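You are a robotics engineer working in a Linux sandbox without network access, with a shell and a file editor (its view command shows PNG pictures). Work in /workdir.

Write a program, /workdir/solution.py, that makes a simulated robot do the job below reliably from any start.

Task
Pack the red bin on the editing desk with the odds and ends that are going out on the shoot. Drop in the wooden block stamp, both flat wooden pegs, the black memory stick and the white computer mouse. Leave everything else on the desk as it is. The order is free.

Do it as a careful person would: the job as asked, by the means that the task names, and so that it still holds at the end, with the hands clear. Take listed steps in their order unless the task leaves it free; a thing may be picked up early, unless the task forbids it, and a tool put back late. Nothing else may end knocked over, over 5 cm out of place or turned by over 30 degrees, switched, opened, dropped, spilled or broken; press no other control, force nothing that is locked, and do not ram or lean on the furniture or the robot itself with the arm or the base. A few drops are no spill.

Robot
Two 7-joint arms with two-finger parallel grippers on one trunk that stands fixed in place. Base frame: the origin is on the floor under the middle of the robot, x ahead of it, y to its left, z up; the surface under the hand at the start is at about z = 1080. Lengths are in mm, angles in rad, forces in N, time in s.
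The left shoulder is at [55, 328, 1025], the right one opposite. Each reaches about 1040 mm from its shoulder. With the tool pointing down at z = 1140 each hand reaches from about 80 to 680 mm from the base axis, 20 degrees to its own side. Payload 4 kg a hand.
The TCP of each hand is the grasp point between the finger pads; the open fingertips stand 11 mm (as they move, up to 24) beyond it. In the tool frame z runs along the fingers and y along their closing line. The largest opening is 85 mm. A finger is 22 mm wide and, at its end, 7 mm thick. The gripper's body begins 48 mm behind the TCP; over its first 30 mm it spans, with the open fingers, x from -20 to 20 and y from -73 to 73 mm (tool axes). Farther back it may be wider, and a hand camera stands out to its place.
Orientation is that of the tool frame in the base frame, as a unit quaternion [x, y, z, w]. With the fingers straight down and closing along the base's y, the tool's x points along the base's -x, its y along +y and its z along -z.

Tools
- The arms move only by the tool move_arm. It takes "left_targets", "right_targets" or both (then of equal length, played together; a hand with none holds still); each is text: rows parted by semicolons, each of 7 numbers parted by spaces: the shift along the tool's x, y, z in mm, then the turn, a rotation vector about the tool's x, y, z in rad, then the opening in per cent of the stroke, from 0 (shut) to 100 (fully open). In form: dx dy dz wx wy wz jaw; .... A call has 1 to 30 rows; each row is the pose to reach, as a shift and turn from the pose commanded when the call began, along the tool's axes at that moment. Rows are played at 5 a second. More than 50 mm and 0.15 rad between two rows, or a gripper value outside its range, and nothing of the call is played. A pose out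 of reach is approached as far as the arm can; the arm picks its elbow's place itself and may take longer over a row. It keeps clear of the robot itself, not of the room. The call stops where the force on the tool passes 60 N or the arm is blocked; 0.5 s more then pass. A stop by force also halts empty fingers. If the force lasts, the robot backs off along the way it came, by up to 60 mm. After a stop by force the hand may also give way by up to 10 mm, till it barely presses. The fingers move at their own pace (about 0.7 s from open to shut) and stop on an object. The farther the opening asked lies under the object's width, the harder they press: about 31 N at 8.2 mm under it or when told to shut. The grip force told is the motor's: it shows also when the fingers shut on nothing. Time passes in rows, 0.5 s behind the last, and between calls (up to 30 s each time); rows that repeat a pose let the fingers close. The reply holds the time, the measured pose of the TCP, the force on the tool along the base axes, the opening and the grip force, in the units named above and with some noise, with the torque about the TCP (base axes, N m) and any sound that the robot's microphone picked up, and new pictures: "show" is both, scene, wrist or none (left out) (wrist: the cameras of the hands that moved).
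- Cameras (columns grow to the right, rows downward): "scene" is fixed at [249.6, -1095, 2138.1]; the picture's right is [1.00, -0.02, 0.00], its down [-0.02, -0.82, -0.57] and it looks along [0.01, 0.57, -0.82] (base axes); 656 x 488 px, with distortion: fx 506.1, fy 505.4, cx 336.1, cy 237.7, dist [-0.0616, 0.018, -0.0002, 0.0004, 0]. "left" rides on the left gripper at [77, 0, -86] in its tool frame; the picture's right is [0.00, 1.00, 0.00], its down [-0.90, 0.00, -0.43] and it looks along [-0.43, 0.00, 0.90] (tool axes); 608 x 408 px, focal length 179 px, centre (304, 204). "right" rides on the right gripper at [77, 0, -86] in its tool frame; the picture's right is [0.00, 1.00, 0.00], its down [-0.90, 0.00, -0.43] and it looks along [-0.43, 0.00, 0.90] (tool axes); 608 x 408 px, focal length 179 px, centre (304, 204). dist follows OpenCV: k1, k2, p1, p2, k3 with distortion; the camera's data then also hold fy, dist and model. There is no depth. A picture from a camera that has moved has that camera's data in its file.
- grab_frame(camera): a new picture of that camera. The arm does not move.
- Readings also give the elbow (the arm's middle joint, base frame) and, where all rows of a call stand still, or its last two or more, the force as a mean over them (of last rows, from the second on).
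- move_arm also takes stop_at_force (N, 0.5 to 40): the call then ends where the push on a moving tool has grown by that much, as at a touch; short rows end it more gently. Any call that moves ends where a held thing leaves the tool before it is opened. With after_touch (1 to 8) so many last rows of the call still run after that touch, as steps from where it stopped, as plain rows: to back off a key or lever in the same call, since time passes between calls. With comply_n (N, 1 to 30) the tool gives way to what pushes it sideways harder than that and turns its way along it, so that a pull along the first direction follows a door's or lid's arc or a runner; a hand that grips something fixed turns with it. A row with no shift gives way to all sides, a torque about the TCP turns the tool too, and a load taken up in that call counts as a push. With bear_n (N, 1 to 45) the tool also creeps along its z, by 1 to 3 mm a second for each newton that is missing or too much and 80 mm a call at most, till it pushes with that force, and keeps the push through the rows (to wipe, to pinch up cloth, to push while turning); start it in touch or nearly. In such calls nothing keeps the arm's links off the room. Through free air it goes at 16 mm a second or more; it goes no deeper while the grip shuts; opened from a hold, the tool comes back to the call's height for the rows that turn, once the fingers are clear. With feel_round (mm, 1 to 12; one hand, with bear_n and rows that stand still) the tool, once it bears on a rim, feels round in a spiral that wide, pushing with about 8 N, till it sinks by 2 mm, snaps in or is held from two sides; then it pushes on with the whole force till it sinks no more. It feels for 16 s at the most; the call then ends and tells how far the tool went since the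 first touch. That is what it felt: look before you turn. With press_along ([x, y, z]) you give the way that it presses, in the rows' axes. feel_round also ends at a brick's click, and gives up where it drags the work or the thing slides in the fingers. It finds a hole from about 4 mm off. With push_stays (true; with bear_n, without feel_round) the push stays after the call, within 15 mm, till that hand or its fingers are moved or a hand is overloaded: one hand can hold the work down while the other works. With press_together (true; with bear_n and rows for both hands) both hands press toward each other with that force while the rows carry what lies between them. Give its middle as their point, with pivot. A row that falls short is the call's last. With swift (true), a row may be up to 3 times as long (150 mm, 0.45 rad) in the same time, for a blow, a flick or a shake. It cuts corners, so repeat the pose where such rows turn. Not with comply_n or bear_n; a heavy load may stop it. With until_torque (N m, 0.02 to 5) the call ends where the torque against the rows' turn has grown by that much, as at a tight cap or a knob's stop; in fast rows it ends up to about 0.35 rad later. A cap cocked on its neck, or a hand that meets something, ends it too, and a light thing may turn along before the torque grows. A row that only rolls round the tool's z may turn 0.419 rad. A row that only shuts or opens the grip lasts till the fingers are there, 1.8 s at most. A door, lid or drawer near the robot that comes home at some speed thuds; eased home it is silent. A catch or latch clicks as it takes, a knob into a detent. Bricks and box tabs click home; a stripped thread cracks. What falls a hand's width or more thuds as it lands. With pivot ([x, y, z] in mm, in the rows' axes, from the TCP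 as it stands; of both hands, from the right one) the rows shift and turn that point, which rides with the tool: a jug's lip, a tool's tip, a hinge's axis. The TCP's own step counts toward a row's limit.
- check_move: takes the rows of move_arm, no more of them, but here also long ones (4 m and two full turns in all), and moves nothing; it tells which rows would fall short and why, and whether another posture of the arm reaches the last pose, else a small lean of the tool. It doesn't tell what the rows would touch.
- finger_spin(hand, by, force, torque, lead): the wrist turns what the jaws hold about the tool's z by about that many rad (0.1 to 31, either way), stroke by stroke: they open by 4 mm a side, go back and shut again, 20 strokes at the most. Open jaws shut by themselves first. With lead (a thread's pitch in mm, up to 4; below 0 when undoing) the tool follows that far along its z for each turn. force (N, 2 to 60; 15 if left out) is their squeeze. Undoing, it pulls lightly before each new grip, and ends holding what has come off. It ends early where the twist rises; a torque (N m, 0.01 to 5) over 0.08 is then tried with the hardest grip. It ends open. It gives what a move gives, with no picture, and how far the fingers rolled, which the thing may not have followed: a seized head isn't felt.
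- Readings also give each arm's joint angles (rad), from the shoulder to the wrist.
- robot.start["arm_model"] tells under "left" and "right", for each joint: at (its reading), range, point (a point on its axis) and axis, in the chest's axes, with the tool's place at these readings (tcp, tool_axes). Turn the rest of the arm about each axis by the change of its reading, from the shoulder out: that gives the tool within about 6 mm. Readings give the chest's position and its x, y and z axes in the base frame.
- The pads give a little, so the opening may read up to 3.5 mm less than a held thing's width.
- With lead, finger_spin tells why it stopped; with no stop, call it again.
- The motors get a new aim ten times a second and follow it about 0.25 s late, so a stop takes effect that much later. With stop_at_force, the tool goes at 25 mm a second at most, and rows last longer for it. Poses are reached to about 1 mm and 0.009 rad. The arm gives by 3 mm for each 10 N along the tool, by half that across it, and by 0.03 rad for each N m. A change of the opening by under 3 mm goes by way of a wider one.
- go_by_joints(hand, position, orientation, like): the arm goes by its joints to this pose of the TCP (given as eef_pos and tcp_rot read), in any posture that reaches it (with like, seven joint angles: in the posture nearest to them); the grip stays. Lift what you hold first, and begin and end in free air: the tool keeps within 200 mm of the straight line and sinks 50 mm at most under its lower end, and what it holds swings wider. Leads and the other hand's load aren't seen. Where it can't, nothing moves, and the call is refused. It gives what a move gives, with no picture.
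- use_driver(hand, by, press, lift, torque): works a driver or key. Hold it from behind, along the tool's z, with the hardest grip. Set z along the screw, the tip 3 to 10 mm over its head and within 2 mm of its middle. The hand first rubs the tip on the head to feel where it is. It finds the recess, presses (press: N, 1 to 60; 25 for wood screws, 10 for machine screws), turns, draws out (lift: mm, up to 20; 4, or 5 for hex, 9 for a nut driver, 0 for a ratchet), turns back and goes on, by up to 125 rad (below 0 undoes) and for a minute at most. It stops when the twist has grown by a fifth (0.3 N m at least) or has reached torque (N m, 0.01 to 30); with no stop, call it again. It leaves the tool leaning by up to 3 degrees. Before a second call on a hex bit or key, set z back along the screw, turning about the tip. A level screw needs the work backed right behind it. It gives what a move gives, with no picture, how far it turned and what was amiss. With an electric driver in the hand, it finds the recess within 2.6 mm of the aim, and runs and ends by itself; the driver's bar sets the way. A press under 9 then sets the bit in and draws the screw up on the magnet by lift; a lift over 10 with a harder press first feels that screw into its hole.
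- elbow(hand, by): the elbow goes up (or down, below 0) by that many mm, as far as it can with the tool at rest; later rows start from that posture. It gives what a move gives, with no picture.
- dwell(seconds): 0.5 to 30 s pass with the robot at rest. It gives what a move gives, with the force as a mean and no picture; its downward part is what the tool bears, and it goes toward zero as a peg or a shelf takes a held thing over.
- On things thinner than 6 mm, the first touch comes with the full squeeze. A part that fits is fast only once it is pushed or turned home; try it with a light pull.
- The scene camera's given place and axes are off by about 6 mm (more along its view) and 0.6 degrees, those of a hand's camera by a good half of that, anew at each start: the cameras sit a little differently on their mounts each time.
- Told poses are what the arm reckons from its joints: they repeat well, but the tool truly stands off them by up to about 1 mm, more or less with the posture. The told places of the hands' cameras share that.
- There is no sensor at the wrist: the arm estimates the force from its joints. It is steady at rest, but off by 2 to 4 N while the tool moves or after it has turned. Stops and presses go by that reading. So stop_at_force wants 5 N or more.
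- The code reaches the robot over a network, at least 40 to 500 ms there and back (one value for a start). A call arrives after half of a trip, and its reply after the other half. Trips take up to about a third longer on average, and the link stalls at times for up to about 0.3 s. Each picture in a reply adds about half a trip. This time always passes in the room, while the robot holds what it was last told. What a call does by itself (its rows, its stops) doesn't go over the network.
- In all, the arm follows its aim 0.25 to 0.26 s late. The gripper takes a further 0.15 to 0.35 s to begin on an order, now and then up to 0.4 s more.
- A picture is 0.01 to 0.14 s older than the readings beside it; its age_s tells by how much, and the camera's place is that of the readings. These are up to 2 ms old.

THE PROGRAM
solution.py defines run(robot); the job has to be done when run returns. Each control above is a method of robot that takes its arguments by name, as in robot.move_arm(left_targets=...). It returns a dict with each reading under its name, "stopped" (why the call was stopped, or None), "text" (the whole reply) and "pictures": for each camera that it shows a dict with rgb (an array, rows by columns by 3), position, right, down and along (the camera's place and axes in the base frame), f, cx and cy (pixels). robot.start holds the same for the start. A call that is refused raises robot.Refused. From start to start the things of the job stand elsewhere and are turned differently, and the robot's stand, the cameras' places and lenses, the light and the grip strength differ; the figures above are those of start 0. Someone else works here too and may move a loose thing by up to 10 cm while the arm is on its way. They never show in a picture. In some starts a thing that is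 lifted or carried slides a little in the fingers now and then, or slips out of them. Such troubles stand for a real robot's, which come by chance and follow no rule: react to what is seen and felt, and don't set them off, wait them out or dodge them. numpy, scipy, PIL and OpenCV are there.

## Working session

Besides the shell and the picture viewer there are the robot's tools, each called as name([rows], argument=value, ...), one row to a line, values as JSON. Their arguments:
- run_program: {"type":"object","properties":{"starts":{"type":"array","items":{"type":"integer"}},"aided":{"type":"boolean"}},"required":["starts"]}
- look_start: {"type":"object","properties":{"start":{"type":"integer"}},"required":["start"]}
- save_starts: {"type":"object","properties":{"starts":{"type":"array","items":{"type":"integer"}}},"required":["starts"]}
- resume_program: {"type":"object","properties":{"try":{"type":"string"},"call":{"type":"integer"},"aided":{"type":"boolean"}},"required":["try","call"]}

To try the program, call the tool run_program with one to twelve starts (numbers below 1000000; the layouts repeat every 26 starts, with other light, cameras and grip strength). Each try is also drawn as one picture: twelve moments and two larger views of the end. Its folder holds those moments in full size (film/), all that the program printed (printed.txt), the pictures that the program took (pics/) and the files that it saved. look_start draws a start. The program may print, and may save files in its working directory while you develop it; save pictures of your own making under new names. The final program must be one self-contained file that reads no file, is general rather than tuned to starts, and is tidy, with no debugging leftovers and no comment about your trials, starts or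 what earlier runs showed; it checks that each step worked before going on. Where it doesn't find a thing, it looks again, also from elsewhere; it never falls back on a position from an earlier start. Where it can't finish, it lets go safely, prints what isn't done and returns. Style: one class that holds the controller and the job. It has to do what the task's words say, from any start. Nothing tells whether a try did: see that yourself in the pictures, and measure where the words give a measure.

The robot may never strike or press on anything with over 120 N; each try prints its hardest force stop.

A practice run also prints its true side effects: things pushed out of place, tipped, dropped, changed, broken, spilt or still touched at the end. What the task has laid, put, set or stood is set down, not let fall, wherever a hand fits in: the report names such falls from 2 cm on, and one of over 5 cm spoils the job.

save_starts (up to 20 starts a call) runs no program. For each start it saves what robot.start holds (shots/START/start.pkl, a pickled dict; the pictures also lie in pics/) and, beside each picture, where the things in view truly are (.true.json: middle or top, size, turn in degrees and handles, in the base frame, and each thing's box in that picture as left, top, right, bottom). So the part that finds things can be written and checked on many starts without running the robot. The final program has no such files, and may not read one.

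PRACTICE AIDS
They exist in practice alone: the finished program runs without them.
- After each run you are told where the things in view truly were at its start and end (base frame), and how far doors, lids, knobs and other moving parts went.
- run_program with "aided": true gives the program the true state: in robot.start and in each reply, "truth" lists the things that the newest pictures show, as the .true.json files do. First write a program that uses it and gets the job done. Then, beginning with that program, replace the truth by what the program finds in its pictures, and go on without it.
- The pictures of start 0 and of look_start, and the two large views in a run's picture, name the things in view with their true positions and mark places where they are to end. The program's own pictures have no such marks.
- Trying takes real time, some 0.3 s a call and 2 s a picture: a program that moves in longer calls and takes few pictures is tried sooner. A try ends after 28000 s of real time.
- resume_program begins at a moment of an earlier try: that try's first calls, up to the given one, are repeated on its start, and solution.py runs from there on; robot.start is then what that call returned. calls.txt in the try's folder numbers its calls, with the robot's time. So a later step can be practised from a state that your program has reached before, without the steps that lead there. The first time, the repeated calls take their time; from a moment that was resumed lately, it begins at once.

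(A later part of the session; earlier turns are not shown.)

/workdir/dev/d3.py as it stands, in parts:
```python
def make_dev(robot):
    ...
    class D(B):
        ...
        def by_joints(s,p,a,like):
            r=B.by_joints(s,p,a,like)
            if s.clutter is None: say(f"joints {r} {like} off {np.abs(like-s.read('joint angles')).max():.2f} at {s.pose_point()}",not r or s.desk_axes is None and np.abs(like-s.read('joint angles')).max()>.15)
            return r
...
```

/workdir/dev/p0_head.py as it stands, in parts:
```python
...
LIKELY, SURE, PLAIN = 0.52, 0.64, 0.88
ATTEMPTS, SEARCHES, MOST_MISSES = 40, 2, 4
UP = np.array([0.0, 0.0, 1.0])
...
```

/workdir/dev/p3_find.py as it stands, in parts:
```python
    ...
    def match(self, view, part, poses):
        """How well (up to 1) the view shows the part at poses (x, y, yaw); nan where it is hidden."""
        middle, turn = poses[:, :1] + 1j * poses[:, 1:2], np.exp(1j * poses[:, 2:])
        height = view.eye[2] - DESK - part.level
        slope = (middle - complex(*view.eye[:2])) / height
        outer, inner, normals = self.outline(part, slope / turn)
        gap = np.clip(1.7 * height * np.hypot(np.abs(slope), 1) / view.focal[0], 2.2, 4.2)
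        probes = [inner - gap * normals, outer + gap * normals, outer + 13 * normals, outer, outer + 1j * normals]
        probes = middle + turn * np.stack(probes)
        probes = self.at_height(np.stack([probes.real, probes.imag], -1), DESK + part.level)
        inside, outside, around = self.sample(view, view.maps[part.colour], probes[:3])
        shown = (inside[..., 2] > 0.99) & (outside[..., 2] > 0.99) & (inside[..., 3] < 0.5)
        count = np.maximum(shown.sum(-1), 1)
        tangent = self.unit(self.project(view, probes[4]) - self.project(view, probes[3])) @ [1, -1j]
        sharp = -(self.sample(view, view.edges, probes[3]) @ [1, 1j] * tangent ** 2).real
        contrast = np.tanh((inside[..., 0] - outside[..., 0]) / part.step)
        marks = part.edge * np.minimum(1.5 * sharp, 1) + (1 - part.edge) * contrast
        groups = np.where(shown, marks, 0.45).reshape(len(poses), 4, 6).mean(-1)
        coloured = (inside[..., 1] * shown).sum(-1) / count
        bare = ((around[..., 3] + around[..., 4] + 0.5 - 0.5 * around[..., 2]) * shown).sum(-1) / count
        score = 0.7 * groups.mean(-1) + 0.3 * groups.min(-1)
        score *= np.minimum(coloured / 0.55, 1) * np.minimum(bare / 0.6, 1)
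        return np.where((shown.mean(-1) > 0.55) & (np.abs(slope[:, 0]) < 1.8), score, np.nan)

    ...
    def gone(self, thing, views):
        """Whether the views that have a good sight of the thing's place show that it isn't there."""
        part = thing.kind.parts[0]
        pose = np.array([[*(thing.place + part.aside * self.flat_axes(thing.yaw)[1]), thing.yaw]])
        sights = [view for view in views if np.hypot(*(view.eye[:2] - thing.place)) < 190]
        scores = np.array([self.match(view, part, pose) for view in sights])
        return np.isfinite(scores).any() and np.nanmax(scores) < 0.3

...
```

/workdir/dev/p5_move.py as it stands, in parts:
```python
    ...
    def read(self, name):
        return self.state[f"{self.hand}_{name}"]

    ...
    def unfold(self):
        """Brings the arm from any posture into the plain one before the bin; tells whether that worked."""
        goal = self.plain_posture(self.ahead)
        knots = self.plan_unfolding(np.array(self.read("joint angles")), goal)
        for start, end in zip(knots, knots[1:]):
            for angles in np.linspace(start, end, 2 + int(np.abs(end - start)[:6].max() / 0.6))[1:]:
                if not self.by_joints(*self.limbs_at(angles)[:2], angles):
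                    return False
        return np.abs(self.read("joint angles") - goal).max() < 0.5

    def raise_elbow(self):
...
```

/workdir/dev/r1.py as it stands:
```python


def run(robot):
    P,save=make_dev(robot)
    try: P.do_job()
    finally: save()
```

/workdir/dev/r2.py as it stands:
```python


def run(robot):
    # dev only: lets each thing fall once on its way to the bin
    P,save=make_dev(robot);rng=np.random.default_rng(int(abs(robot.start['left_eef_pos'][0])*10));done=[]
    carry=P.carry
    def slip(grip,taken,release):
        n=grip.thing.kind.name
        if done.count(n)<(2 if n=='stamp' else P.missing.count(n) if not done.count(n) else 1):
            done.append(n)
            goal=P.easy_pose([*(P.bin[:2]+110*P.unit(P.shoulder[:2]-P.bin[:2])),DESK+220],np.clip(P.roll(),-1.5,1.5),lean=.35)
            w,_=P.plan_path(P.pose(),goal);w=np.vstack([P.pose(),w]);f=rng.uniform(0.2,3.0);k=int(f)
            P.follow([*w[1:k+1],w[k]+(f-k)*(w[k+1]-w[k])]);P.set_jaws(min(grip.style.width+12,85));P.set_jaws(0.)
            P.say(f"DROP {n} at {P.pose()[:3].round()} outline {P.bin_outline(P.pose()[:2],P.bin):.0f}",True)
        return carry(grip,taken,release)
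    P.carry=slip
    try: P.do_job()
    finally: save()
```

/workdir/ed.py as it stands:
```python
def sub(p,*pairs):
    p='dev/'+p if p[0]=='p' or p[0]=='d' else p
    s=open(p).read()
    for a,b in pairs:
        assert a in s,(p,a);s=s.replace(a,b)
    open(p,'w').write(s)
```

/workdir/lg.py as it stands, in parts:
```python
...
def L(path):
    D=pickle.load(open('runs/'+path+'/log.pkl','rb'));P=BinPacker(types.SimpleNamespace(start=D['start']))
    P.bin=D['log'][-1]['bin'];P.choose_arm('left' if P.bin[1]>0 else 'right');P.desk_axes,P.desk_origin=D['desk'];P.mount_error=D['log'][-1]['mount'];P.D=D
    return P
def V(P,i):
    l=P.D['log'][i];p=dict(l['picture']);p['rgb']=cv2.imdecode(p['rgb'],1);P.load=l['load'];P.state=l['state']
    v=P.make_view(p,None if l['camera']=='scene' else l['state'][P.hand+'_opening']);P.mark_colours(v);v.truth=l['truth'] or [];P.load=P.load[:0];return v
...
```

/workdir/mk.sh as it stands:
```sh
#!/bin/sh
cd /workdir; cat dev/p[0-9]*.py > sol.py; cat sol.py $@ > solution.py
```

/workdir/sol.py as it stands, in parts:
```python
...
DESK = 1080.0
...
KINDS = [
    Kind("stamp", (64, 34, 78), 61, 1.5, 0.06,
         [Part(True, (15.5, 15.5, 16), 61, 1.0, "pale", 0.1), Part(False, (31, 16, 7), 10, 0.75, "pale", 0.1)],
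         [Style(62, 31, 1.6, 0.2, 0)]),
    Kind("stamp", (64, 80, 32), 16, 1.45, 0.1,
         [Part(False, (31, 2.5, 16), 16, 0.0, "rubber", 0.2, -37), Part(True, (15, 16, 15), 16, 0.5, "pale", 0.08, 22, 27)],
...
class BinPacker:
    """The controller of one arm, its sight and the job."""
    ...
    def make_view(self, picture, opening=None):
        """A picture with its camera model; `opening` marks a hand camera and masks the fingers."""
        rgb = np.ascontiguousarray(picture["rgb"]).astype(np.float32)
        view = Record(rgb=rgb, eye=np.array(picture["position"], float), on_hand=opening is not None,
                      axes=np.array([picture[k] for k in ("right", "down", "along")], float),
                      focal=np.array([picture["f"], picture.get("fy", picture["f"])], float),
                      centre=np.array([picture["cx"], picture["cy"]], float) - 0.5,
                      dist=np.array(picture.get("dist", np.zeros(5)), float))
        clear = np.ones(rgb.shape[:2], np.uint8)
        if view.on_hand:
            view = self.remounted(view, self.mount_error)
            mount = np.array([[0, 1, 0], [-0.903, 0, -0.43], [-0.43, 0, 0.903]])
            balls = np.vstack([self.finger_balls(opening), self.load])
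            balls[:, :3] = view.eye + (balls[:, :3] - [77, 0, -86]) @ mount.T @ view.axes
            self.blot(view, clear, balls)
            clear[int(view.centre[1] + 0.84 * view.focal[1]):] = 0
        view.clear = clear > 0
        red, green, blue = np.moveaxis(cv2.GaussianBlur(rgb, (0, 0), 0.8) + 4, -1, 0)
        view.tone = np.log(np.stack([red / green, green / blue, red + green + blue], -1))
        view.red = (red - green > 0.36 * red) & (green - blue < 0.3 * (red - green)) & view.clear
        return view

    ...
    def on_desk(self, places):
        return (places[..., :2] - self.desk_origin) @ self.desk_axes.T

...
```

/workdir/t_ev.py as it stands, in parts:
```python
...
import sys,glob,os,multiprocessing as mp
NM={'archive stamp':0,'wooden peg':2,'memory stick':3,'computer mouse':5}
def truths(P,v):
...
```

View /workdir/v/a.png

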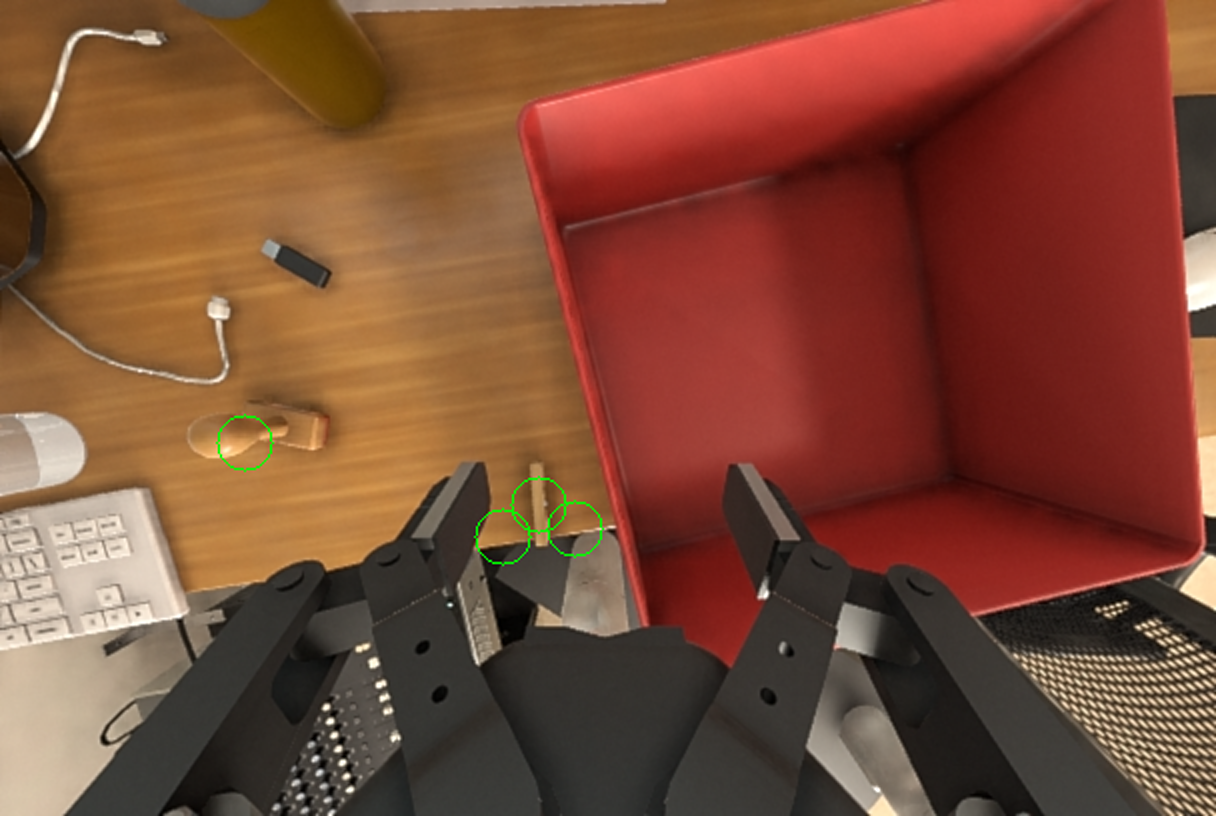

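```bash
cd /workdir && export OMP_NUM_THREADS=1 && cp -r dev dev_old3 && ./mk.sh dev/d3.py dev/r1.py && time python t_ev.py 2 017 016_start65 011_start13 010_start13 015_start15 2>&1 | cut -c1-900; python t_surv.py 017 016_start65 011_start13 010_start13
```

```text
2 50 pct 5/20/50 [0.   0.63 0.82] close [0.64 0.68 0.73 0.77 0.9  0.91] err90 [2.65 2.07 4.72] close max [3.54 2.25 4.75]
  worst [('1013', 0, 0.87, 374, 0.0), ('1013', 7, 0.77, 344, 0.0), ('1113', 0, 0.88, 374, 0.0), ('1113', 7, 0.74, 344, 0.0), ('1665', 0, 0.86, 365, 0.0)]
  false 31 [(0.72, '1113', 9, 'on2'), (0.68, '1713', 10, 'on2'), (0.67, '1013', 9, 'on2'), (0.66, '1713', 10, 'on0'), (0.65, '1515', 0, 'on0')]
  false 5 [(0.55, '1665', 2, [263, 0]), (0.55, '1765', 6, [-158, 9]), (0.54, '1765', 14, [-167, 4]), (0.53, '1713', 25, [-200, 96]), (0.52, '1113', 8, [-319, 0])]
010_start13 7s  0:0.79@[-413.  135.] 2:0.56@[293.   2.] false peg0.53@[-178.    3.]
011_start13 7s  2:0.69@[293.   2.] false peg0.57@[-178.    3.]
016_start65 6s  2:0.81@[-163.   28.] 2:0.79@[343.   1.] false 
017_start13 6s  2:0.78@[-212.   33.] MISS2@[294.   3.] false peg0.56@[-158.    7.]
017_start65 6s  0:0.77@[-412.  133.] 2:0.80@[-211.   31.] 2:0.70@[295.   4.] false peg0.54@[-159.    6.]
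017_start76 6s  false 
real	0m16.827s
user	0m24.762s
sys	0m0.591s
```

```bash
cd /workdir && export OMP_NUM_THREADS=1 && python - <<'E'
from ed import sub
sub('p3_find.py',("""        groups = np.where(shown, marks, 0.45).reshape(len(poses), 4, 6).mean(-1)
""","""        off_desk = self.on_desk(probes[1:3] + (probes[1:3] - view.eye) * part.level / height)[..., 1] < 0
        groups = np.where(shown & ~off_desk[0], marks, 0.45).reshape(len(poses), 4, 6).mean(-1)
"""),
("""        bare = ((around[..., 3] + around[..., 4] + 0.5 - 0.5 * around[..., 2]) * shown).sum(-1) / count
""","""        bare = np.maximum(around[..., 3] + around[..., 4] + 0.5 - 0.5 * around[..., 2], off_desk[1])
        bare = (bare * shown).sum(-1) / count
"""))
E
./mk.sh dev/d3.py dev/r1.py; python t_ev.py 2 017 016_start65 011_start13 010_start13 015_start15 2>&1 | cut -c1-900; python t_surv.py 017 016_start65 011_start13 010_start13
```

```text
2 50 pct 5/20/50 [0.   0.55 0.64] close [0.59 0.62 0.63 0.64 0.69 0.69] err90 [3.29 2.1  5.76] close max [3.62 2.25 4.99]
  worst [('1013', 0, 0.87, 374, 0.0), ('1113', 0, 0.88, 374, 0.0), ('1713', 0, 0.85, 382, 0.0), ('1765', 26, 0.29, 392, 0.0), ('1665', 0, 0.86, 365, 0.45)]
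  false 31 [(0.66, '1713', 10, 'on0'), (0.65, '1515', 0, 'on0'), (0.61, '1665', 6, 'on0'), (0.59, '1765', 9, 'on0'), (0.58, '1665', 8, 'on0')]
  false 14 [(0.55, '1713', 2, [329, 3]), (0.54, '1013', 19, [-201, 5]), (0.53, '1013', 8, [-511, 2]), (0.53, '1713', 25, [-200, 96]), (0.52, '1113', 8, [-507, 2]), (0.52, '1713', 8, [-511, 2]), (0.52, '1713', 25, [-192, 5]), (0.52, '1713', 29, [192, -3]), (0.52, '1776', 6, [-192, 8]), (0.51, '1013', 18, [-245, -5]), (0.51, '1515', 8, [-506, -2]), (0.51, '1713', 3, [193, 2]), (0.51, '1765', 14, [-165, 1]), (0.5, '1013', 2, [420, -1])]
010_start13 8s  0:0.79@[-413.  135.] 2:0.67@[-213.   32.] 2:0.55@[293.   2.] false stick0.54@[-513.   -9.]
011_start13 7s  2:0.68@[-213.   33.] 2:0.54@[293.   2.] false stamp0.52@[-445.    4.]
016_start65 7s  2:0.68@[-163.   28.] 2:0.55@[343.   1.] false 
017_start13 7s  2:0.68@[-212.   33.] MISS2@[294.   3.] false stamp0.55@[-439.    1.]
017_start65 7s  0:0.77@[-412.  133.] 2:0.69@[-211.   31.] MISS2@[295.   4.] false stick0.53@[194. -10.]
017_start76 7s  false 
```

```bash
cd /workdir && export OMP_NUM_THREADS=1 && cp dev_old3/p3_find.py dev/p3_find.py && ./mk.sh dev/d3.py dev/r1.py && cat > t_x.py <<'E'
from t_ev import *
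import inspect,textwrap
src=textwrap.dedent(inspect.getsource(BinPacker.match)).replace("    return np.where((shown","    self.dbg=(groups,coloured,bare,np.where(shown,sharp,np.nan).reshape(-1,4,6).mean(-1),np.where(shown,contrast,np.nan).reshape(-1,4,6).mean(-1))\n    return np.where((shown")
exec(src);BinPacker.match=match
for path in sys.argv[1:]:
    P=L(path);pt=KINDS[2].parts[0];T=None
    for l in P.D['log']:
        for t in l['truth'] or []:
            if 'peg' in t['name'] and abs(P.on_desk(np.array(t['centre']))[1])<10 and T is None and t['centre'][2]<1100 and t['name']=='wooden peg': T=t
    c=np.array(T['centre'][:2]);yaw=np.radians(T['yaw'])
    for i,l in enumerate(P.D['log']):
        if l['camera']=='scene' or len(l['load']) or np.linalg.norm(l['picture']['position'][:2]-c)>260: continue
        v=V(P,i);g=np.mgrid[-4:4.1:1,-4:4.1:1,-6:6.1:2].reshape(3,-1).T*[1,1,np.pi/180]+[*c,yaw]
        s=np.nan_to_num(P.match(v,pt,g));k=s.argmax()
        if s[k]>0.1: print(path,i,round(v.eye[2]-DESK),f"{s[k]:.2f}",*[np.round(d[k],2) for d in P.dbg])
E
python t_x.py 017_start13 017_start65 011_start13 010_start13 010_start39 011_start39 2>&1 | cut -c1-200
```

```text
017_start13 2 411 0.24 [ 0.87  0.44 -0.01  0.22] 0.5 0.88 [ 0.55  0.33 -0.01  0.09] [0.91 0.48 0.   0.34]
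017_start13 3 390 0.56 [0.49 1.   0.33 0.79] 1.0 0.67 [0.19 0.91 0.02 0.6 ] [0.76 0.99 0.7  0.89]
017_start13 29 312 0.83 [0.91 0.98 0.74 0.87] 1.0 0.71 [0.72 0.87 0.38 0.63] [0.82 0.95 0.95 0.96]
017_start13 30 214 0.83 [0.99 1.   0.71 0.84] 1.0 0.74 [0.81 0.98 0.34 0.9 ] [0.97 1.   0.95 0.64]
017_start65 2 343 0.97 [0.98 1.   0.95 1.  ] 1.0 0.71 [0.75 0.93 0.61 0.91] [0.96 1.   1.   1.  ]
017_start65 3 335 0.62 [0.26 0.95 0.96 0.95] 0.96 0.67 [0.14 0.85 0.64 0.72] [0.32 0.97 0.99 1.  ]
017_start65 20 204 0.66 [0.85 0.98 0.44 0.72] 1.0 0.75 [0.51 0.89 0.01 0.8 ] [0.96 0.96 0.96 0.41]
017_start65 21 304 0.85 [0.86 0.99 0.75 0.94] 0.98 0.61 [0.59 0.9  0.37 0.77] [0.84 0.97 1.   1.  ]
017_start65 22 303 0.77 [0.61 0.99 0.82 0.93] 0.92 0.71 [0.31 0.89 0.49 0.73] [0.78 0.99 0.94 1.  ]
017_start65 23 305 0.70 [0.84 0.96 0.44 0.99] 0.74 0.69 [0.56 0.89 0.   0.76] [0.83 0.92 0.98 0.99]
017_start65 24 302 0.80 [0.71 0.99 0.8  0.86] 0.97 0.65 [0.37 0.89 0.45 0.83] [0.9  0.97 0.97 0.69]
017_start65 25 329 0.66 [0.95 0.81 0.45 0.81] 1.0 0.89 [0.62  nan  nan  nan] [0.96  nan  nan  nan]
017_start65 26 392 0.68 [0.45 1.   0.65 1.  ] 0.96 0.95 [0.13 0.94 0.24 0.89] [0.75 1.   1.   1.  ]
017_start65 27 211 0.69 [0.93 0.98 0.45 0.77] 1.0 0.75 [0.82 0.92 0.03 0.87] [0.85 0.97 0.94 0.48]
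011_start13 2 351 0.82 [0.77 1.   0.91 0.75] 0.75 0.96 [0.43 0.88 0.56 0.6 ] [0.93 0.99 0.99 0.84]
011_start13 3 345 0.85 [0.78 0.97 0.94 0.81] 1.0 0.67 [0.48 0.88 0.63 0.67] [0.85 1.   1.   0.84]
011_start13 20 212 0.87 [0.98 1.   0.78 0.87] 1.0 0.75 [0.79 0.96 0.42 0.82] [0.96 1.   0.96 0.77]
010_start13 2 352 0.79 [0.76 0.97 0.74 0.77] 0.76 0.92 [0.43 0.84 0.36 0.58] [0.89 0.99 0.98 0.97]
010_start13 3 344 0.75 [0.76 0.99 0.68 0.68] 1.0 0.67 [0.46 0.91 0.35 0.49] [0.84 0.99 0.87 0.87]
010_start13 11 247 0.39 [-0.03  1.    0.83  1.  ] 0.99 0.48 [-0.55  0.9   0.47  0.9 ] [0.94 1.   1.   1.  ]
010_start39 2 345 0.95 [0.98 1.   0.91 0.99] 0.99 0.79 [0.75 0.92 0.56 0.87] [0.95 1.   0.99 0.98]
010_start39 3 339 0.88 [0.89 0.97 0.97 0.82] 0.96 0.67 [0.66 0.87 0.69 0.6 ] [0.78 0.99 1.   0.91]
010_start39 17 207 0.90 [0.98 0.99 0.83 0.95] 0.99 0.64 [0.78 0.92 0.54 0.89] [0.95 0.97 0.86 0.9 ]
010_start39 18 209 0.16 [0.01 0.09 0.45 0.86] 0.94 0.38 [-0.01   nan   nan   nan] [0.06  nan  nan  nan]
011_start39 2 346 0.90 [0.88 0.96 0.87 0.95] 1.0 0.75 [0.53 0.87 0.51 0.81] [0.97 0.93 1.   0.93]
011_start39 3 338 0.89 [0.88 1.   0.95 0.83] 0.97 0.77 [0.65 0.9  0.67 0.63] [0.79 1.   0.96 0.91]
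011_start39 20 207 0.71 [0.83 0.99 0.46 0.97] 1.0 0.74 [0.48 0.91 0.04 0.86] [0.95 0.98 0.97 0.94]
```

```bash
cd /workdir && export OMP_NUM_THREADS=1 && python - <<'E'
from ed import sub
sub('p3_find.py',("""        sights = [view for view in views if np.hypot(*(view.eye[:2] - thing.place)) < 190]
""","""        sights = [view for view in views
                  if np.hypot(*(view.eye[:2] - thing.place)) < 0.7 * (view.eye[2] - DESK - part.level)]
"""),("Whether the views that have a good sight of the thing's place show that it isn't there.","Whether the views that look steeply down on the thing's place show that it isn't there."))
sub('p5_move.py',("""        return np.abs(self.read("joint angles") - goal).max() < 0.5
""","""        return self.read("joint angles")[5] > 0
"""))
sub('p0_head.py',("40, 2, 4","40, 4, 4"))
sub('d3.py',("not r or s.desk_axes is None and np.abs(like-s.read('joint angles')).max()>.15","not r or s.desk_axes is None and np.abs(like-s.read('joint angles')).max()>.7"))
E
./mk.sh dev/d3.py dev/r2.py; awk 'length>120{print FILENAME": "FNR": "length}' dev/p*.py
```

```text
dev/p0_head.py: 54: 124
dev/p4_plan.py: 204: 124
```

run_program(starts=[27,29,30,31,32,33], aided=true)

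```text
start 27: the program ran to its end; ended at 484 s after 170 calls; force stops 0; side effects: none; picture: runs/018_start27/film.png
truly, at the start (base frame, mm): archive stamp middle [660.0, -449.0, 1119.0], turned -104.0 degrees; outgoing bin middle [445.0, -523.0, 1150.0], turned 133.0 degrees; wooden peg middle [496.0, -282.0, 1083.0], turned -67.0 degrees; wooden peg middle [252.0, -655.0, 1083.0], turned -44.0 degrees; memory stick middle [602.0, -235.0, 1084.0], turned -169.0 degrees; computer mouse middle [147.0, -778.0, 1096.0], turned -120.0 degrees; wooden peg jaw middle [493.0, -276.0, 1090.0], turned to -0.0 degrees (shut 0.0, open 10.0); mixer channel ten bass knob middle [568.0, 398.0, 820.0], turned to -0.0 degrees (shut -135.0, open 135.0); mixer channel nine bass knob middle [549.0, 417.0, 820.0], turned to -0.0 degrees (shut -135.0, open 135.0); mixer channel ten mid knob middle [591.0, 421.0, 830.0], turned to -0.0 degrees (shut -135.0, open 135.0); mixer channel eleven bass knob middle [587.0, 378.0, 820.0], turned to -0.0 degrees (shut -135.0, open 135.0); mixer channel ten pan knob middle [545.0, 374.0, 810.0], turned to -0.0 degrees (shut -135.0, open 135.0); mixer channel nine mid knob middle [572.0, 440.0, 830.0], turned to -0.0 degrees (shut -135.0, open 135.0); mixer channel nine pan knob middle [525.0, 394.0, 810.0], turned to -0.0 degrees (shut -135.0, open 135.0); keyboard right key middle [730.0, -15.0, 1091.0], slid to -0.0 (shut 0.0, open 2.0); mixer channel eleven mid knob middle [611.0, 401.0, 830.0], turned to -0.0 degrees (shut -135.0, open 135.0)
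truly, at the end (base frame, mm): archive stamp middle [503.0, -531.0, 1111.0], turned 106.0 degrees; outgoing bin middle [459.0, -599.0, 1150.0], turned 132.0 degrees; wooden peg middle [440.0, -682.0, 1093.0], turned -180.0 degrees; wooden peg middle [545.0, -660.0, 1086.0], turned -136.0 degrees; memory stick middle [361.0, -604.0, 1088.0], turned -178.0 degrees; computer mouse middle [467.0, -515.0, 1096.0], turned -83.0 degrees; wooden peg jaw middle [447.0, -682.0, 1086.0], turned to -0.0 degrees (shut 0.0, open 10.0); wooden peg jaw middle [549.0, -656.0, 1093.0], turned to -0.0 degrees (shut 0.0, open 10.0); mixer channel ten bass knob middle [568.0, 398.0, 820.0], turned to -0.0 degrees (shut -135.0, open 135.0); mixer channel nine bass knob middle [549.0, 417.0, 820.0], turned to -0.0 degrees (shut -135.0, open 135.0); mixer channel ten mid knob middle [591.0, 421.0, 830.0], turned to -0.0 degrees (shut -135.0, open 135.0); mixer channel eleven bass knob middle [587.0, 378.0, 820.0], turned to -0.0 degrees (shut -135.0, open 135.0); mixer channel ten pan knob middle [545.0, 374.0, 810.0], turned to -0.0 degrees (shut -135.0, open 135.0); mixer channel nine mid knob middle [572.0, 440.0, 830.0], turned to -0.0 degrees (shut -135.0, open 135.0); mixer channel nine pan knob middle [525.0, 394.0, 810.0], turned to -0.0 degrees (shut -135.0, open 135.0); mixer channel eleven mid knob middle [611.0, 401.0, 830.0], turned to -0.0 degrees (shut -135.0, open 135.0)
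truly, parts that move: wooden peg jaw turns from 0 (shut) to 10 (open) degrees: -0 at the start, -0 to -0 on the way, -0 at the end; mixer channel ten bass knob turns from -135 (shut) to 135 (open) degrees: -0 at the start, -0 to -0 on the way, -0 at the end; mixer channel nine bass knob turns from -135 (shut) to 135 (open) degrees: -0 at the start, -0 to -0 on the way, -0 at the end; mixer channel ten mid knob turns from -135 (shut) to 135 (open) degrees: -0 at the start, -0 to -0 on the way, -0 at the end; mixer channel eleven bass knob turns from -135 (shut) to 135 (open) degrees: -0 at the start, -0 to -0 on the way, -0 at the end; mixer channel ten pan knob turns from -135 (shut) to 135 (open) degrees: -0 at the start, -0 to -0 on the way, -0 at the end; mixer channel nine mid knob turns from -135 (shut) to 135 (open) degrees: -0 at the start, -0 to -0 on the way, -0 at the end; mixer channel nine pan knob turns from -135 (shut) to 135 (open) degrees: -0 at the start, -0 to -0 on the way, -0 at the end
65 bin [ 458.   -599.76    0.74] by 78.1
103 DROP stick at [ 569. -281. 1214.] outline 149
210 DROP mouse at [ 213. -675. 1257.] outline 81
309 DROP peg at [ 503. -336. 1224.] outline 66
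352 DROP stamp at [ 501. -483. 1314.] outline -39
All five things are in the bin.
pics 35

start 29: the program ran to its end; ended at 578 s after 225 calls; force stops 0; side effects: none; picture: runs/018_start29/film.png
truly, at the start (base frame, mm): archive stamp middle [274.0, 760.0, 1119.0], turned -101.0 degrees; outgoing bin middle [474.0, 514.0, 1150.0], turned 143.0 degrees; wooden peg middle [110.0, 785.0, 1083.0], turned 149.0 degrees; wooden peg middle [549.0, 141.0, 1083.0], turned -90.0 degrees; memory stick middle [175.0, 730.0, 1084.0], turned 3.0 degrees; computer mouse middle [672.0, 182.0, 1096.0], turned -30.0 degrees; wooden peg jaw middle [116.0, 781.0, 1090.0], turned to -0.0 degrees (shut 0.0, open 10.0); earbud middle [177.0, 843.0, 1085.0], turned 23.0 degrees; keyboard page up key middle [-33.0, 824.0, 1091.0], slid to -0.0 (shut 0.0, open 2.0); keyboard page down key middle [-48.0, 809.0, 1091.0], slid to -0.0 (shut 0.0, open 2.0); keyboard home key middle [-48.0, 839.0, 1091.0], slid to -0.0 (shut 0.0, open 2.0); keyboard right key middle [-91.0, 766.0, 1091.0], slid to -0.0 (shut 0.0, open 2.0); keyboard end key middle [-63.0, 824.0, 1091.0], slid to -0.0 (shut 0.0, open 2.0); travel mug middle [386.0, 851.0, 1165.0], turned -45.0 degrees; keyboard up key middle [-92.0, 795.0, 1091.0], slid to -0.0 (shut 0.0, open 2.0); keyboard down key middle [-106.0, 781.0, 1091.0], slid to -0.0 (shut 0.0, open 2.0)
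truly, at the end (base frame, mm): archive stamp middle [268.0, 702.0, 1102.0], turned -86.0 degrees; outgoing bin middle [474.0, 514.0, 1150.0], turned 143.0 degrees; wooden peg middle [480.0, 420.0, 1086.0], turned 75.0 degrees; wooden peg middle [400.0, 491.0, 1086.0], turned 15.0 degrees; memory stick middle [571.0, 520.0, 1088.0], turned 19.0 degrees; computer mouse middle [448.0, 587.0, 1097.0], turned 14.0 degrees; earbud middle [177.0, 843.0, 1085.0], turned 23.0 degrees; bottle cap middle [-12.0, 907.0, 1280.0], turned -45.0 degrees; travel mug lid middle [386.0, 851.0, 1262.0], turned -45.0 degrees; water bottle middle [-12.0, 907.0, 1181.0], turned -45.0 degrees; keyboard page up key middle [-33.0, 824.0, 1091.0], slid to -0.0 (shut 0.0, open 2.0); travel mug middle [386.0, 851.0, 1165.0], turned -45.0 degrees; keyboard page down key middle [-48.0, 809.0, 1091.0], slid to -0.0 (shut 0.0, open 2.0); keyboard home key middle [-48.0, 839.0, 1091.0], slid to -0.0 (shut 0.0, open 2.0); keyboard end key middle [-63.0, 824.0, 1091.0], slid to -0.0 (shut 0.0, open 2.0); keyboard right key middle [-91.0, 766.0, 1091.0], slid to -0.0 (shut 0.0, open 2.0)
truly, parts that move: wooden peg jaw turns from 0 (shut) to 10 (open) degrees: -0 at the start, -0 to -0 on the way, -0 at the end; keyboard page up key slides from 0 (shut) to 2 (open) mm: -0 at the start, -0 to -0 on the way, -0 at the end; keyboard page down key slides from 0 (shut) to 2 (open) mm: -0 at the start, -0 to -0 on the way, -0 at the end; keyboard home key slides from 0 (shut) to 2 (open) mm: -0 at the start, -0 to -0 on the way, -0 at the end; keyboard right key slides from 0 (shut) to 2 (open) mm: -0 at the start, -0 to -0 on the way, -0 at the end; keyboard end key slides from 0 (shut) to 2 (open) mm: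 -0 at the start, -0 to -0 on the way, -0 at the end; keyboard up key slides from 0 (shut) to 2 (open) mm: -0 at the start, -0 to -0 on the way, -0 at the end; keyboard down key slides from 0 (shut) to 2 (open) mm: -0 at the start, -0 to -0 on the way, -0 at the end
85 DROP stamp at [ 300.  635. 1275.] outline 62
134 DROP mouse at [ 545.  259. 1277.] outline 63
177 DROP stick at [ 214.  642. 1228.] outline 136
213 DROP stamp at [ 236.  621. 1233.] outline 105
232 bin strayed
242 aim stick3@[207. 566.]/166 1.08 False gap 25
276 DROP peg at [ 268.  588. 1267.] outline 60
301 aim stamp1@[263. 704.]/171 0.82 False gap -3
484 aim stick3@[210. 570.]/148 0.74 False gap 29
533 examine stamp1@[245. 524.]/70 0.56
537 examine stamp1@[240. 683.]/33 0.52
543 examine stamp1@[258. 703.]/179 0.57
546 examine stamp1@[258. 702.]/178 0.62
578 aim stamp1@[259. 703.]/176 0.71 False gap -10
Not in the bin: stamp.
pics 52

start 30: the program ran to its end; ended at 591 s after 232 calls; force stops 0; side effects: stamp on the floor; picture: runs/018_start30/film.png
truly, at the start (base frame, mm): archive stamp middle [62.0, 651.0, 1119.0], turned -133.0 degrees; outgoing bin middle [498.0, 494.0, 1150.0], turned -44.0 degrees; wooden peg middle [268.0, 712.0, 1083.0], turned 10.0 degrees; wooden peg middle [646.0, 28.0, 1083.0], turned 138.0 degrees; memory stick middle [146.0, 593.0, 1084.0], turned 2.0 degrees; computer mouse middle [708.0, 147.0, 1096.0], turned -30.0 degrees; keyboard page down key middle [-12.0, 774.0, 1091.0], slid to -0.0 (shut 0.0, open 2.0); keyboard page up key middle [2.0, 788.0, 1091.0], slid to -0.0 (shut 0.0, open 2.0); keyboard right key middle [-56.0, 730.0, 1091.0], slid to -0.0 (shut 0.0, open 2.0); keyboard end key middle [-27.0, 789.0, 1091.0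], slid to -0.0 (shut 0.0, open 2.0); keyboard up key middle [-56.0, 760.0, 1091.0], slid to -0.0 (shut 0.0, open 2.0); keyboard home key middle [-13.0, 803.0, 1091.0], slid to -0.0 (shut 0.0, open 2.0); keyboard down key middle [-71.0, 745.0, 1091.0], slid to -0.0 (shut 0.0, open 2.0); keyboard clear key middle [-42.0, 804.0, 1091.0], slid to -0.0 (shut 0.0, open 2.0); keyboard insert key middle [-28.0, 818.0, 1091.0], slid to -0.0 (shut 0.0, open 2.0); keyboard left key middle [-86.0, 760.0, 1091.0], slid to -0.0 (shut 0.0, open 2.0)
truly, at the end (base frame, mm): archive stamp middle [86.0, 783.0, 48.0], turned 37.0 degrees; outgoing bin middle [498.0, 492.0, 1149.0], turned -44.0 degrees; wooden peg middle [492.0, 402.0, 1092.0], turned -164.0 degrees; wooden peg middle [497.0, 592.0, 1086.0], turned -93.0 degrees; memory stick middle [583.0, 495.0, 1088.0], turned 178.0 degrees; computer mouse middle [413.0, 486.0, 1096.0], turned 12.0 degrees; earbud middle [209.0, 806.0, 1085.0], turned 23.0 degrees; wooden peg jaw middle [498.0, 599.0, 1093.0], turned to -0.0 degrees (shut 0.0, open 10.0); travel mug lid middle [422.0, 816.0, 1262.0], turned -45.0 degrees; travel mug middle [422.0, 816.0, 1164.0], turned -45.0 degrees; wooden peg jaw middle [499.0, 404.0, 1085.0], turned to -0.0 degrees (shut 0.0, open 10.0); keyboard page up key middle [2.0, 788.0, 1091.0], slid to -0.0 (shut 0.0, open 2.0); keyboard page down key middle [-12.0, 774.0, 1091.0], slid to -0.0 (shut 0.0, open 2.0); earphone cord middle [195.0, 934.0, 1081.0]; keyboard home key middle [-13.0, 803.0, 1091.0], slid to -0.0 (shut 0.0, open 2.0); water bottle middle [23.0, 872.0, 1181.0], turned -45.0 degrees
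truly, parts that move: keyboard page down key slides from 0 (shut) to 2 (open) mm: -0 at the start, -0 to -0 on the way, -0 at the end; keyboard page up key slides from 0 (shut) to 2 (open) mm: -0 at the start, -0 to -0 on the way, -0 at the end; keyboard right key slides from 0 (shut) to 2 (open) mm: -0 at the start, -0 to -0 on the way, -0 at the end; keyboard end key slides from 0 (shut) to 2 (open) mm: -0 at the start, -0 to -0 on the way, -0 at the end; keyboard up key slides from 0 (shut) to 2 (open) mm: -0 at the start, -0 to -0 on the way, -0 at the end; keyboard home key slides from 0 (shut) to 2 (open) mm: -0 at the start, -0 to -0 on the way, -0 at the end; keyboard down key slides from 0 (shut) to 2 (open) mm: -0 at the start, -0 to -0 on the way, -0 at the end; keyboard clear key slides from 0 (shut) to 2 (open) mm: -0 at the start, -0 to -0 on the way, -0 at the end
40 search desk
91 DROP stamp at [ 269.  610. 1276.] outline 97
146 DROP peg at [ 295.  611. 1235.] outline 80
205 DROP stick at [ 283.  568. 1261.] outline 59
413 DROP mouse at [ 566.  226. 1250.] outline 82
500 close stamp1@[456. 717.]/31 0.65 False 58.5
523 close stamp1@[456. 717.]/31 0.65 False 58.5
546 close stamp1@[456. 717.]/31 0.65 False 58.5
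570 close stamp1@[456. 717.]/31 0.65 False 58.5
573 examine stamp0@[265. 610.]/106 0.52
Not in the bin: stamp.
pics 52

start 31: the program ran to its end; ended at 639 s after 226 calls; force stops 0; side effects: none; picture: runs/018_start31/film.png
truly, at the start (base frame, mm): archive stamp middle [603.0, -391.0, 1119.0], turned 67.0 degrees; outgoing bin middle [417.0, -530.0, 1150.0], turned -135.0 degrees; wooden peg middle [725.0, -167.0, 1083.0], turned 145.0 degrees; wooden peg middle [283.0, -725.0, 1083.0], turned 109.0 degrees; memory stick middle [552.0, -333.0, 1084.0], turned 117.0 degrees; computer mouse middle [147.0, -778.0, 1096.0], turned -120.0 degrees; wooden peg jaw middle [285.0, -732.0, 1090.0], turned to -0.0 degrees (shut 0.0, open 10.0); mouse mat middle [133.0, -843.0, 1081.0], turned -143.0 degrees; mixer channel ten bass knob middle [568.0, 398.0, 820.0], turned to -0.0 degrees (shut -135.0, open 135.0); mixer channel nine bass knob middle [549.0, 417.0, 820.0], turned to -0.0 degrees (shut -135.0, open 135.0); mixer channel ten mid knob middle [591.0, 421.0, 830.0], turned to -0.0 degrees (shut -135.0, open 135.0); mixer channel eleven bass knob middle [587.0, 378.0, 820.0], turned to -0.0 degrees (shut -135.0, open 135.0); mixer channel ten pan knob middle [545.0, 374.0, 810.0], turned to -0.0 degrees (shut -135.0, open 135.0); mixer channel nine mid knob middle [572.0, 440.0, 830.0], turned to -0.0 degrees (shut -135.0, open 135.0); mixer channel nine pan knob middle [525.0, 394.0, 810.0], turned to -0.0 degrees (shut -135.0, open 135.0); mixer channel eleven mid knob middle [611.0, 401.0, 830.0], turned to -0.0 degrees (shut -135.0, open 135.0)
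truly, at the end (base frame, mm): archive stamp middle [497.0, -516.0, 1099.0], turned 71.0 degrees; outgoing bin middle [419.0, -528.0, 1149.0], turned -135.0 degrees; wooden peg middle [449.0, -627.0, 1086.0], turned 108.0 degrees; wooden peg middle [378.0, -636.0, 1086.0], turned 144.0 degrees; memory stick middle [447.0, -420.0, 1088.0], turned 128.0 degrees; computer mouse middle [331.0, -523.0, 1096.0], turned -178.0 degrees; wooden peg jaw middle [384.0, -640.0, 1093.0], turned to -0.0 degrees (shut 0.0, open 10.0); wooden peg jaw middle [452.0, -633.0, 1093.0], turned to -0.0 degrees (shut 0.0, open 10.0); mixer channel ten bass knob middle [568.0, 398.0, 820.0], turned to -0.0 degrees (shut -135.0, open 135.0); mixer channel nine bass knob middle [549.0, 417.0, 820.0], turned to -0.0 degrees (shut -135.0, open 135.0); mixer channel ten mid knob middle [591.0, 421.0, 830.0], turned to -0.0 degrees (shut -135.0, open 135.0); mixer channel eleven bass knob middle [587.0, 378.0, 820.0], turned to -0.0 degrees (shut -135.0, open 135.0); mixer channel ten pan knob middle [545.0, 374.0, 810.0], turned to -0.0 degrees (shut -135.0, open 135.0); mixer channel nine mid knob middle [572.0, 440.0, 830.0], turned to -0.0 degrees (shut -135.0, open 135.0); mixer channel nine pan knob middle [525.0, 394.0, 810.0], turned to -0.0 degrees (shut -135.0, open 135.0); mixer channel eleven mid knob middle [611.0, 401.0, 830.0], turned to -0.0 degrees (shut -135.0, open 135.0)
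truly, parts that move: wooden peg jaw turns from 0 (shut) to 10 (open) degrees: -0 at the start, -0 to -0 on the way, -0 at the end; mixer channel ten bass knob turns from -135 (shut) to 135 (open) degrees: -0 at the start, -0 to -0 on the way, -0 at the end; mixer channel nine bass knob turns from -135 (shut) to 135 (open) degrees: -0 at the start, -0 to -0 on the way, -0 at the end; mixer channel ten mid knob turns from -135 (shut) to 135 (open) degrees: -0 at the start, -0 to -0 on the way, -0 at the end; mixer channel eleven bass knob turns from -135 (shut) to 135 (open) degrees: -0 at the start, -0 to -0 on the way, -0 at the end; mixer channel ten pan knob turns from -135 (shut) to 135 (open) degrees: -0 at the start, -0 to -0 on the way, -0 at the end; mixer channel nine mid knob turns from -135 (shut) to 135 (open) degrees: -0 at the start, -0 to -0 on the way, -0 at the end; mixer channel nine pan knob turns from -135 (shut) to 135 (open) degrees: -0 at the start, -0 to -0 on the way, -0 at the end
94 DROP peg at [ 292. -618. 1286.] outline 1
146 DROP stamp at [ 522. -348. 1265.] outline 54
192 DROP mouse at [ 253. -632. 1281.] outline 38
254 DROP stamp at [ 558. -382. 1298.] outline 53
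367 DROP stick at [ 439. -431. 1297.] outline -66
454 close peg2@[ 725. -168.]/144 0.97 False 0.0
489 close peg2@[ 725. -168.]/144 0.97 False 0.0
514 aim peg2@[ 725. -168.]/144 0.97 False gap 24
All five things are in the bin.
pics 48

start 32: the program ran to its end; ended at 516 s after 190 calls; force stops 0; side effects: none; picture: runs/018_start32/film.png
truly, at the start (base frame, mm): archive stamp middle [607.0, -176.0, 1119.0], turned -122.0 degrees; outgoing bin middle [398.0, -518.0, 1150.0], turned 56.0 degrees; wooden peg middle [653.0, -315.0, 1083.0], turned -164.0 degrees; wooden peg middle [238.0, -693.0, 1083.0], turned -56.0 degrees; memory stick middle [628.0, -440.0, 1084.0], turned 95.0 degrees; computer mouse middle [111.0, -743.0, 1096.0], turned -120.0 degrees; wooden peg jaw middle [660.0, -314.0, 1090.0], turned to -0.0 degrees (shut 0.0, open 10.0); earbud middle [772.0, -247.0, 1085.0], turned -67.0 degrees; keyboard right key middle [695.0, 21.0, 1091.0], slid to -0.0 (shut 0.0, open 2.0); keyboard page down key middle [739.0, -23.0, 1091.0], slid to -0.0 (shut 0.0, open 2.0); keyboard page up key middle [753.0, -37.0, 1091.0], slid to -0.0 (shut 0.0, open 2.0); keyboard up key middle [724.0, 21.0, 1091.0], slid to -0.0 (shut 0.0, open 2.0); keyboard down key middle [710.0, 35.0, 1091.0], slid to -0.0 (shut 0.0, open 2.0); keyboard end key middle [753.0, -8.0, 1091.0], slid to -0.0 (shut 0.0, open 2.0); keyboard home key middle [768.0, -23.0, 1091.0], slid to -0.0 (shut 0.0, open 2.0); mixer channel eight pan knob middle [471.0, 449.0, 810.0], turned to -0.0 degrees (shut -135.0, open 135.0)
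truly, at the end (base frame, mm): archive stamp middle [478.0, -525.0, 1099.0], turned -63.0 degrees; outgoing bin middle [398.0, -518.0, 1150.0], turned 56.0 degrees; wooden peg middle [401.0, -606.0, 1087.0], turned 117.0 degrees; wooden peg middle [280.0, -581.0, 1087.0], turned -39.0 degrees; memory stick middle [628.0, -440.0, 1084.0], turned 95.0 degrees; computer mouse middle [379.0, -433.0, 1097.0], turned -67.0 degrees; travel mug lid middle [780.0, -457.0, 1262.0], turned -135.0 degrees; travel mug middle [780.0, -457.0, 1165.0], turned -135.0 degrees; cue sheet page middle [663.0, -685.0, 1272.0], its own corners [[642.0, -552.0, 1254.0], [528.0, -678.0, 1257.0], [686.0, -820.0, 1275.0], [800.0, -694.0, 1275.0]], 100% lying open; earbud middle [772.0, -247.0, 1085.0], turned -67.0 degrees; cut list page middle [780.0, -657.0, 1080.0], its own corners [[604.0, -655.0, 1080.0], [734.0, -827.0, 1080.0], [956.0, -659.0, 1080.0], [826.0, -487.0, 1080.0]], 100% lying open; wooden peg jaw middle [404.0, -612.0, 1093.0], turned to -0.0 degrees (shut 0.0, open 10.0); mixer channel eight pan knob middle [471.0, 449.0, 810.0], turned to -0.0 degrees (shut -135.0, open 135.0); mixer channel nine pan knob middle [490.0, 429.0, 810.0], turned to -0.0 degrees (shut -135.0, open 135.0); mixer channel eight fader middle [413.0, 391.0, 782.0], slid to 30.0 (shut 0.0, open 60.0); mixer channel seven pan knob middle [451.0, 468.0, 810.0], turned to -0.0 degrees (shut -135.0, open 135.0)
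truly, parts that move: wooden peg jaw turns from 0 (shut) to 10 (open) degrees: -0 at the start, -0 to -0 on the way, -0 at the end; keyboard right key slides from 0 (shut) to 2 (open) mm: -0 at the start, -0 to -0 on the way, -0 at the end; keyboard page down key slides from 0 (shut) to 2 (open) mm: -0 at the start, -0 to -0 on the way, -0 at the end; keyboard page up key slides from 0 (shut) to 2 (open) mm: -0 at the start, -0 to -0 on the way, -0 at the end; keyboard up key slides from 0 (shut) to 2 (open) mm: -0 at the start, -0 to -0 on the way, -0 at the end; keyboard down key slides from 0 (shut) to 2 (open) mm: -0 at the start, -0 to -0 on the way, -0 at the end; keyboard end key slides from 0 (shut) to 2 (open) mm: -0 at the start, -0 to -0 on the way, -0 at the end; keyboard home key slides from 0 (shut) to 2 (open) mm: -0 at the start, -0 to -0 on the way, -0 at the end
91 DROP peg at [ 273. -577. 1286.] outline -32
129 DROP mouse at [ 176. -650. 1257.] outline 84
224 DROP stamp at [ 573. -220. 1189.] outline 196
295 examine stick3@[ 629. -446.]/98 0.63
316 aim stick3@[ 630. -448.]/94 0.76 False gap -8
351 aim stick3@[ 626. -447.]/87 0.65 False gap 12
382 DROP stamp at [ 602. -263. 1204.] outline 177
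471 aim stick3@[ 627. -446.]/99 0.66 False gap 11
495 aim stick3@[ 630. -448.]/96 0.78 False gap 14
516 aim stick3@[ 630. -448.]/91 0.74 False gap 14
Not in the bin: stick.
pics 43

start 33: the program ran to its end; ended at 574 s after 211 calls; force stops 0; side effects: none; picture: runs/018_start33/film.png
truly, at the start (base frame, mm): archive stamp middle [780.0, -327.0, 1119.0], turned 121.0 degrees; outgoing bin middle [448.0, -543.0, 1150.0], turned -45.0 degrees; wooden peg middle [626.0, -138.0, 1083.0], turned -25.0 degrees; wooden peg middle [127.0, -570.0, 1083.0], turned 122.0 degrees; memory stick middle [574.0, -239.0, 1084.0], turned -144.0 degrees; computer mouse middle [111.0, -743.0, 1096.0], turned -120.0 degrees; wooden peg jaw middle [131.0, -576.0, 1090.0], turned to -0.0 degrees (shut 0.0, open 10.0); mouse mat middle [97.0, -807.0, 1081.0], turned -143.0 degrees; desk top middle [420.0, -769.0, 1057.0], slid to -0.0 (shut -140.0, open 60.0); memory stick middle [417.0, -839.0, 1084.0], turned -125.0 degrees; memory stick middle [376.0, -905.0, 1084.0], turned -145.0 degrees; charging lead small plug middle [179.0, -1008.0, 1083.0], turned 159.0 degrees; mixer channel eight pan knob middle [471.0, 449.0, 810.0], turned to -0.0 degrees (shut -135.0, open 135.0); mixer channel nine pan knob middle [490.0, 429.0, 810.0], turned to -0.0 degrees (shut -135.0, open 135.0); mixer channel eight fader middle [413.0, 391.0, 782.0], slid to 30.0 (shut 0.0, open 60.0); mixer channel seven pan knob middle [451.0, 468.0, 810.0], turned to -0.0 degrees (shut -135.0, open 135.0)
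truly, at the end (base frame, mm): archive stamp middle [704.0, -439.0, 1102.0], turned -59.0 degrees; outgoing bin middle [448.0, -543.0, 1150.0], turned -45.0 degrees; wooden peg middle [435.0, -636.0, 1086.0], turned -78.0 degrees; wooden peg middle [551.0, -559.0, 1086.0], turned -176.0 degrees; memory stick middle [342.0, -540.0, 1088.0], turned 175.0 degrees; computer mouse middle [449.0, -457.0, 1097.0], turned -74.0 degrees; wooden peg jaw middle [434.0, -629.0, 1093.0], turned to -0.0 degrees (shut 0.0, open 10.0); wooden peg jaw middle [557.0, -559.0, 1093.0], turned to -0.0 degrees (shut 0.0, open 10.0); mixer channel eight pan knob middle [471.0, 449.0, 810.0], turned to -0.0 degrees (shut -135.0, open 135.0); mixer channel nine pan knob middle [490.0, 429.0, 810.0], turned to -0.0 degrees (shut -135.0, open 135.0); mixer channel eight fader middle [413.0, 391.0, 782.0], slid to 30.0 (shut 0.0, open 60.0); mixer channel seven pan knob middle [451.0, 468.0, 810.0], turned to -0.0 degrees (shut -135.0, open 135.0); mixer channel ten pan knob middle [509.0, 410.0, 810.0], turned to -0.0 degrees (shut -135.0, open 135.0); mixer channel ten fader middle [452.0, 352.0, 782.0], slid to 30.0 (shut 0.0, open 60.0); mixer channel six pan knob middle [432.0, 487.0, 810.0], turned to -0.0 degrees (shut -135.0, open 135.0); mixer channel eight bass knob middle [494.0, 472.0, 820.0], turned to -0.0 degrees (shut -135.0, open 135.0)
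truly, parts that move: wooden peg jaw turns from 0 (shut) to 10 (open) degrees: -0 at the start, -0 to -0 on the way, -0 at the end; desk top slides from -140 (shut) to 60 (open) mm: -0 at the start, -0.4 to -0 on the way, -0.4 at the end; mixer channel eight pan knob turns from -135 (shut) to 135 (open) degrees: -0 at the start, -0 to -0 on the way, -0 at the end; mixer channel nine pan knob turns from -135 (shut) to 135 (open) degrees: -0 at the start, -0 to -0 on the way, -0 at the end; mixer channel eight fader slides from 0 (shut) to 60 (open) mm: 30 at the start, 30 to 30 on the way, 30 at the end; mixer channel seven pan knob turns from -135 (shut) to 135 (open) degrees: -0 at the start, -0 to -0 on the way, -0 at the end; mixer channel ten fader slides from 0 (shut) to 60 (open) mm: 30 at the start, 30 to 30 on the way, 30 at the end; mixer channel six pan knob turns from -135 (shut) to 135 (open) degrees: -0 at the start, -0 to -0 on the way, -0 at the end
93 DROP peg at [ 247. -611. 1258.] outline 41
135 DROP mouse at [ 194. -649. 1252.] outline 102
173 STOP stopped in row 9 (right hand): the held thing left the tool; at [ 577. -238. 1105.]
181 DROP stick at [ 557. -258. 1192.] outline 131
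391 DROP stamp at [ 647. -348. 1227.] outline 128
477 bin strayed
489 aim stamp0@[ 709. -447.]/109 0.72 False gap 11
523 aim stamp0@[ 709. -447.]/109 0.72 False gap -5
546 close stamp0@[ 704. -459.]/162 0.83 False 0.0
561 bin strayed
574 aim stamp0@[ 704. -459.]/162 0.83 False gap 7
Not in the bin: stamp.
pics 45
```

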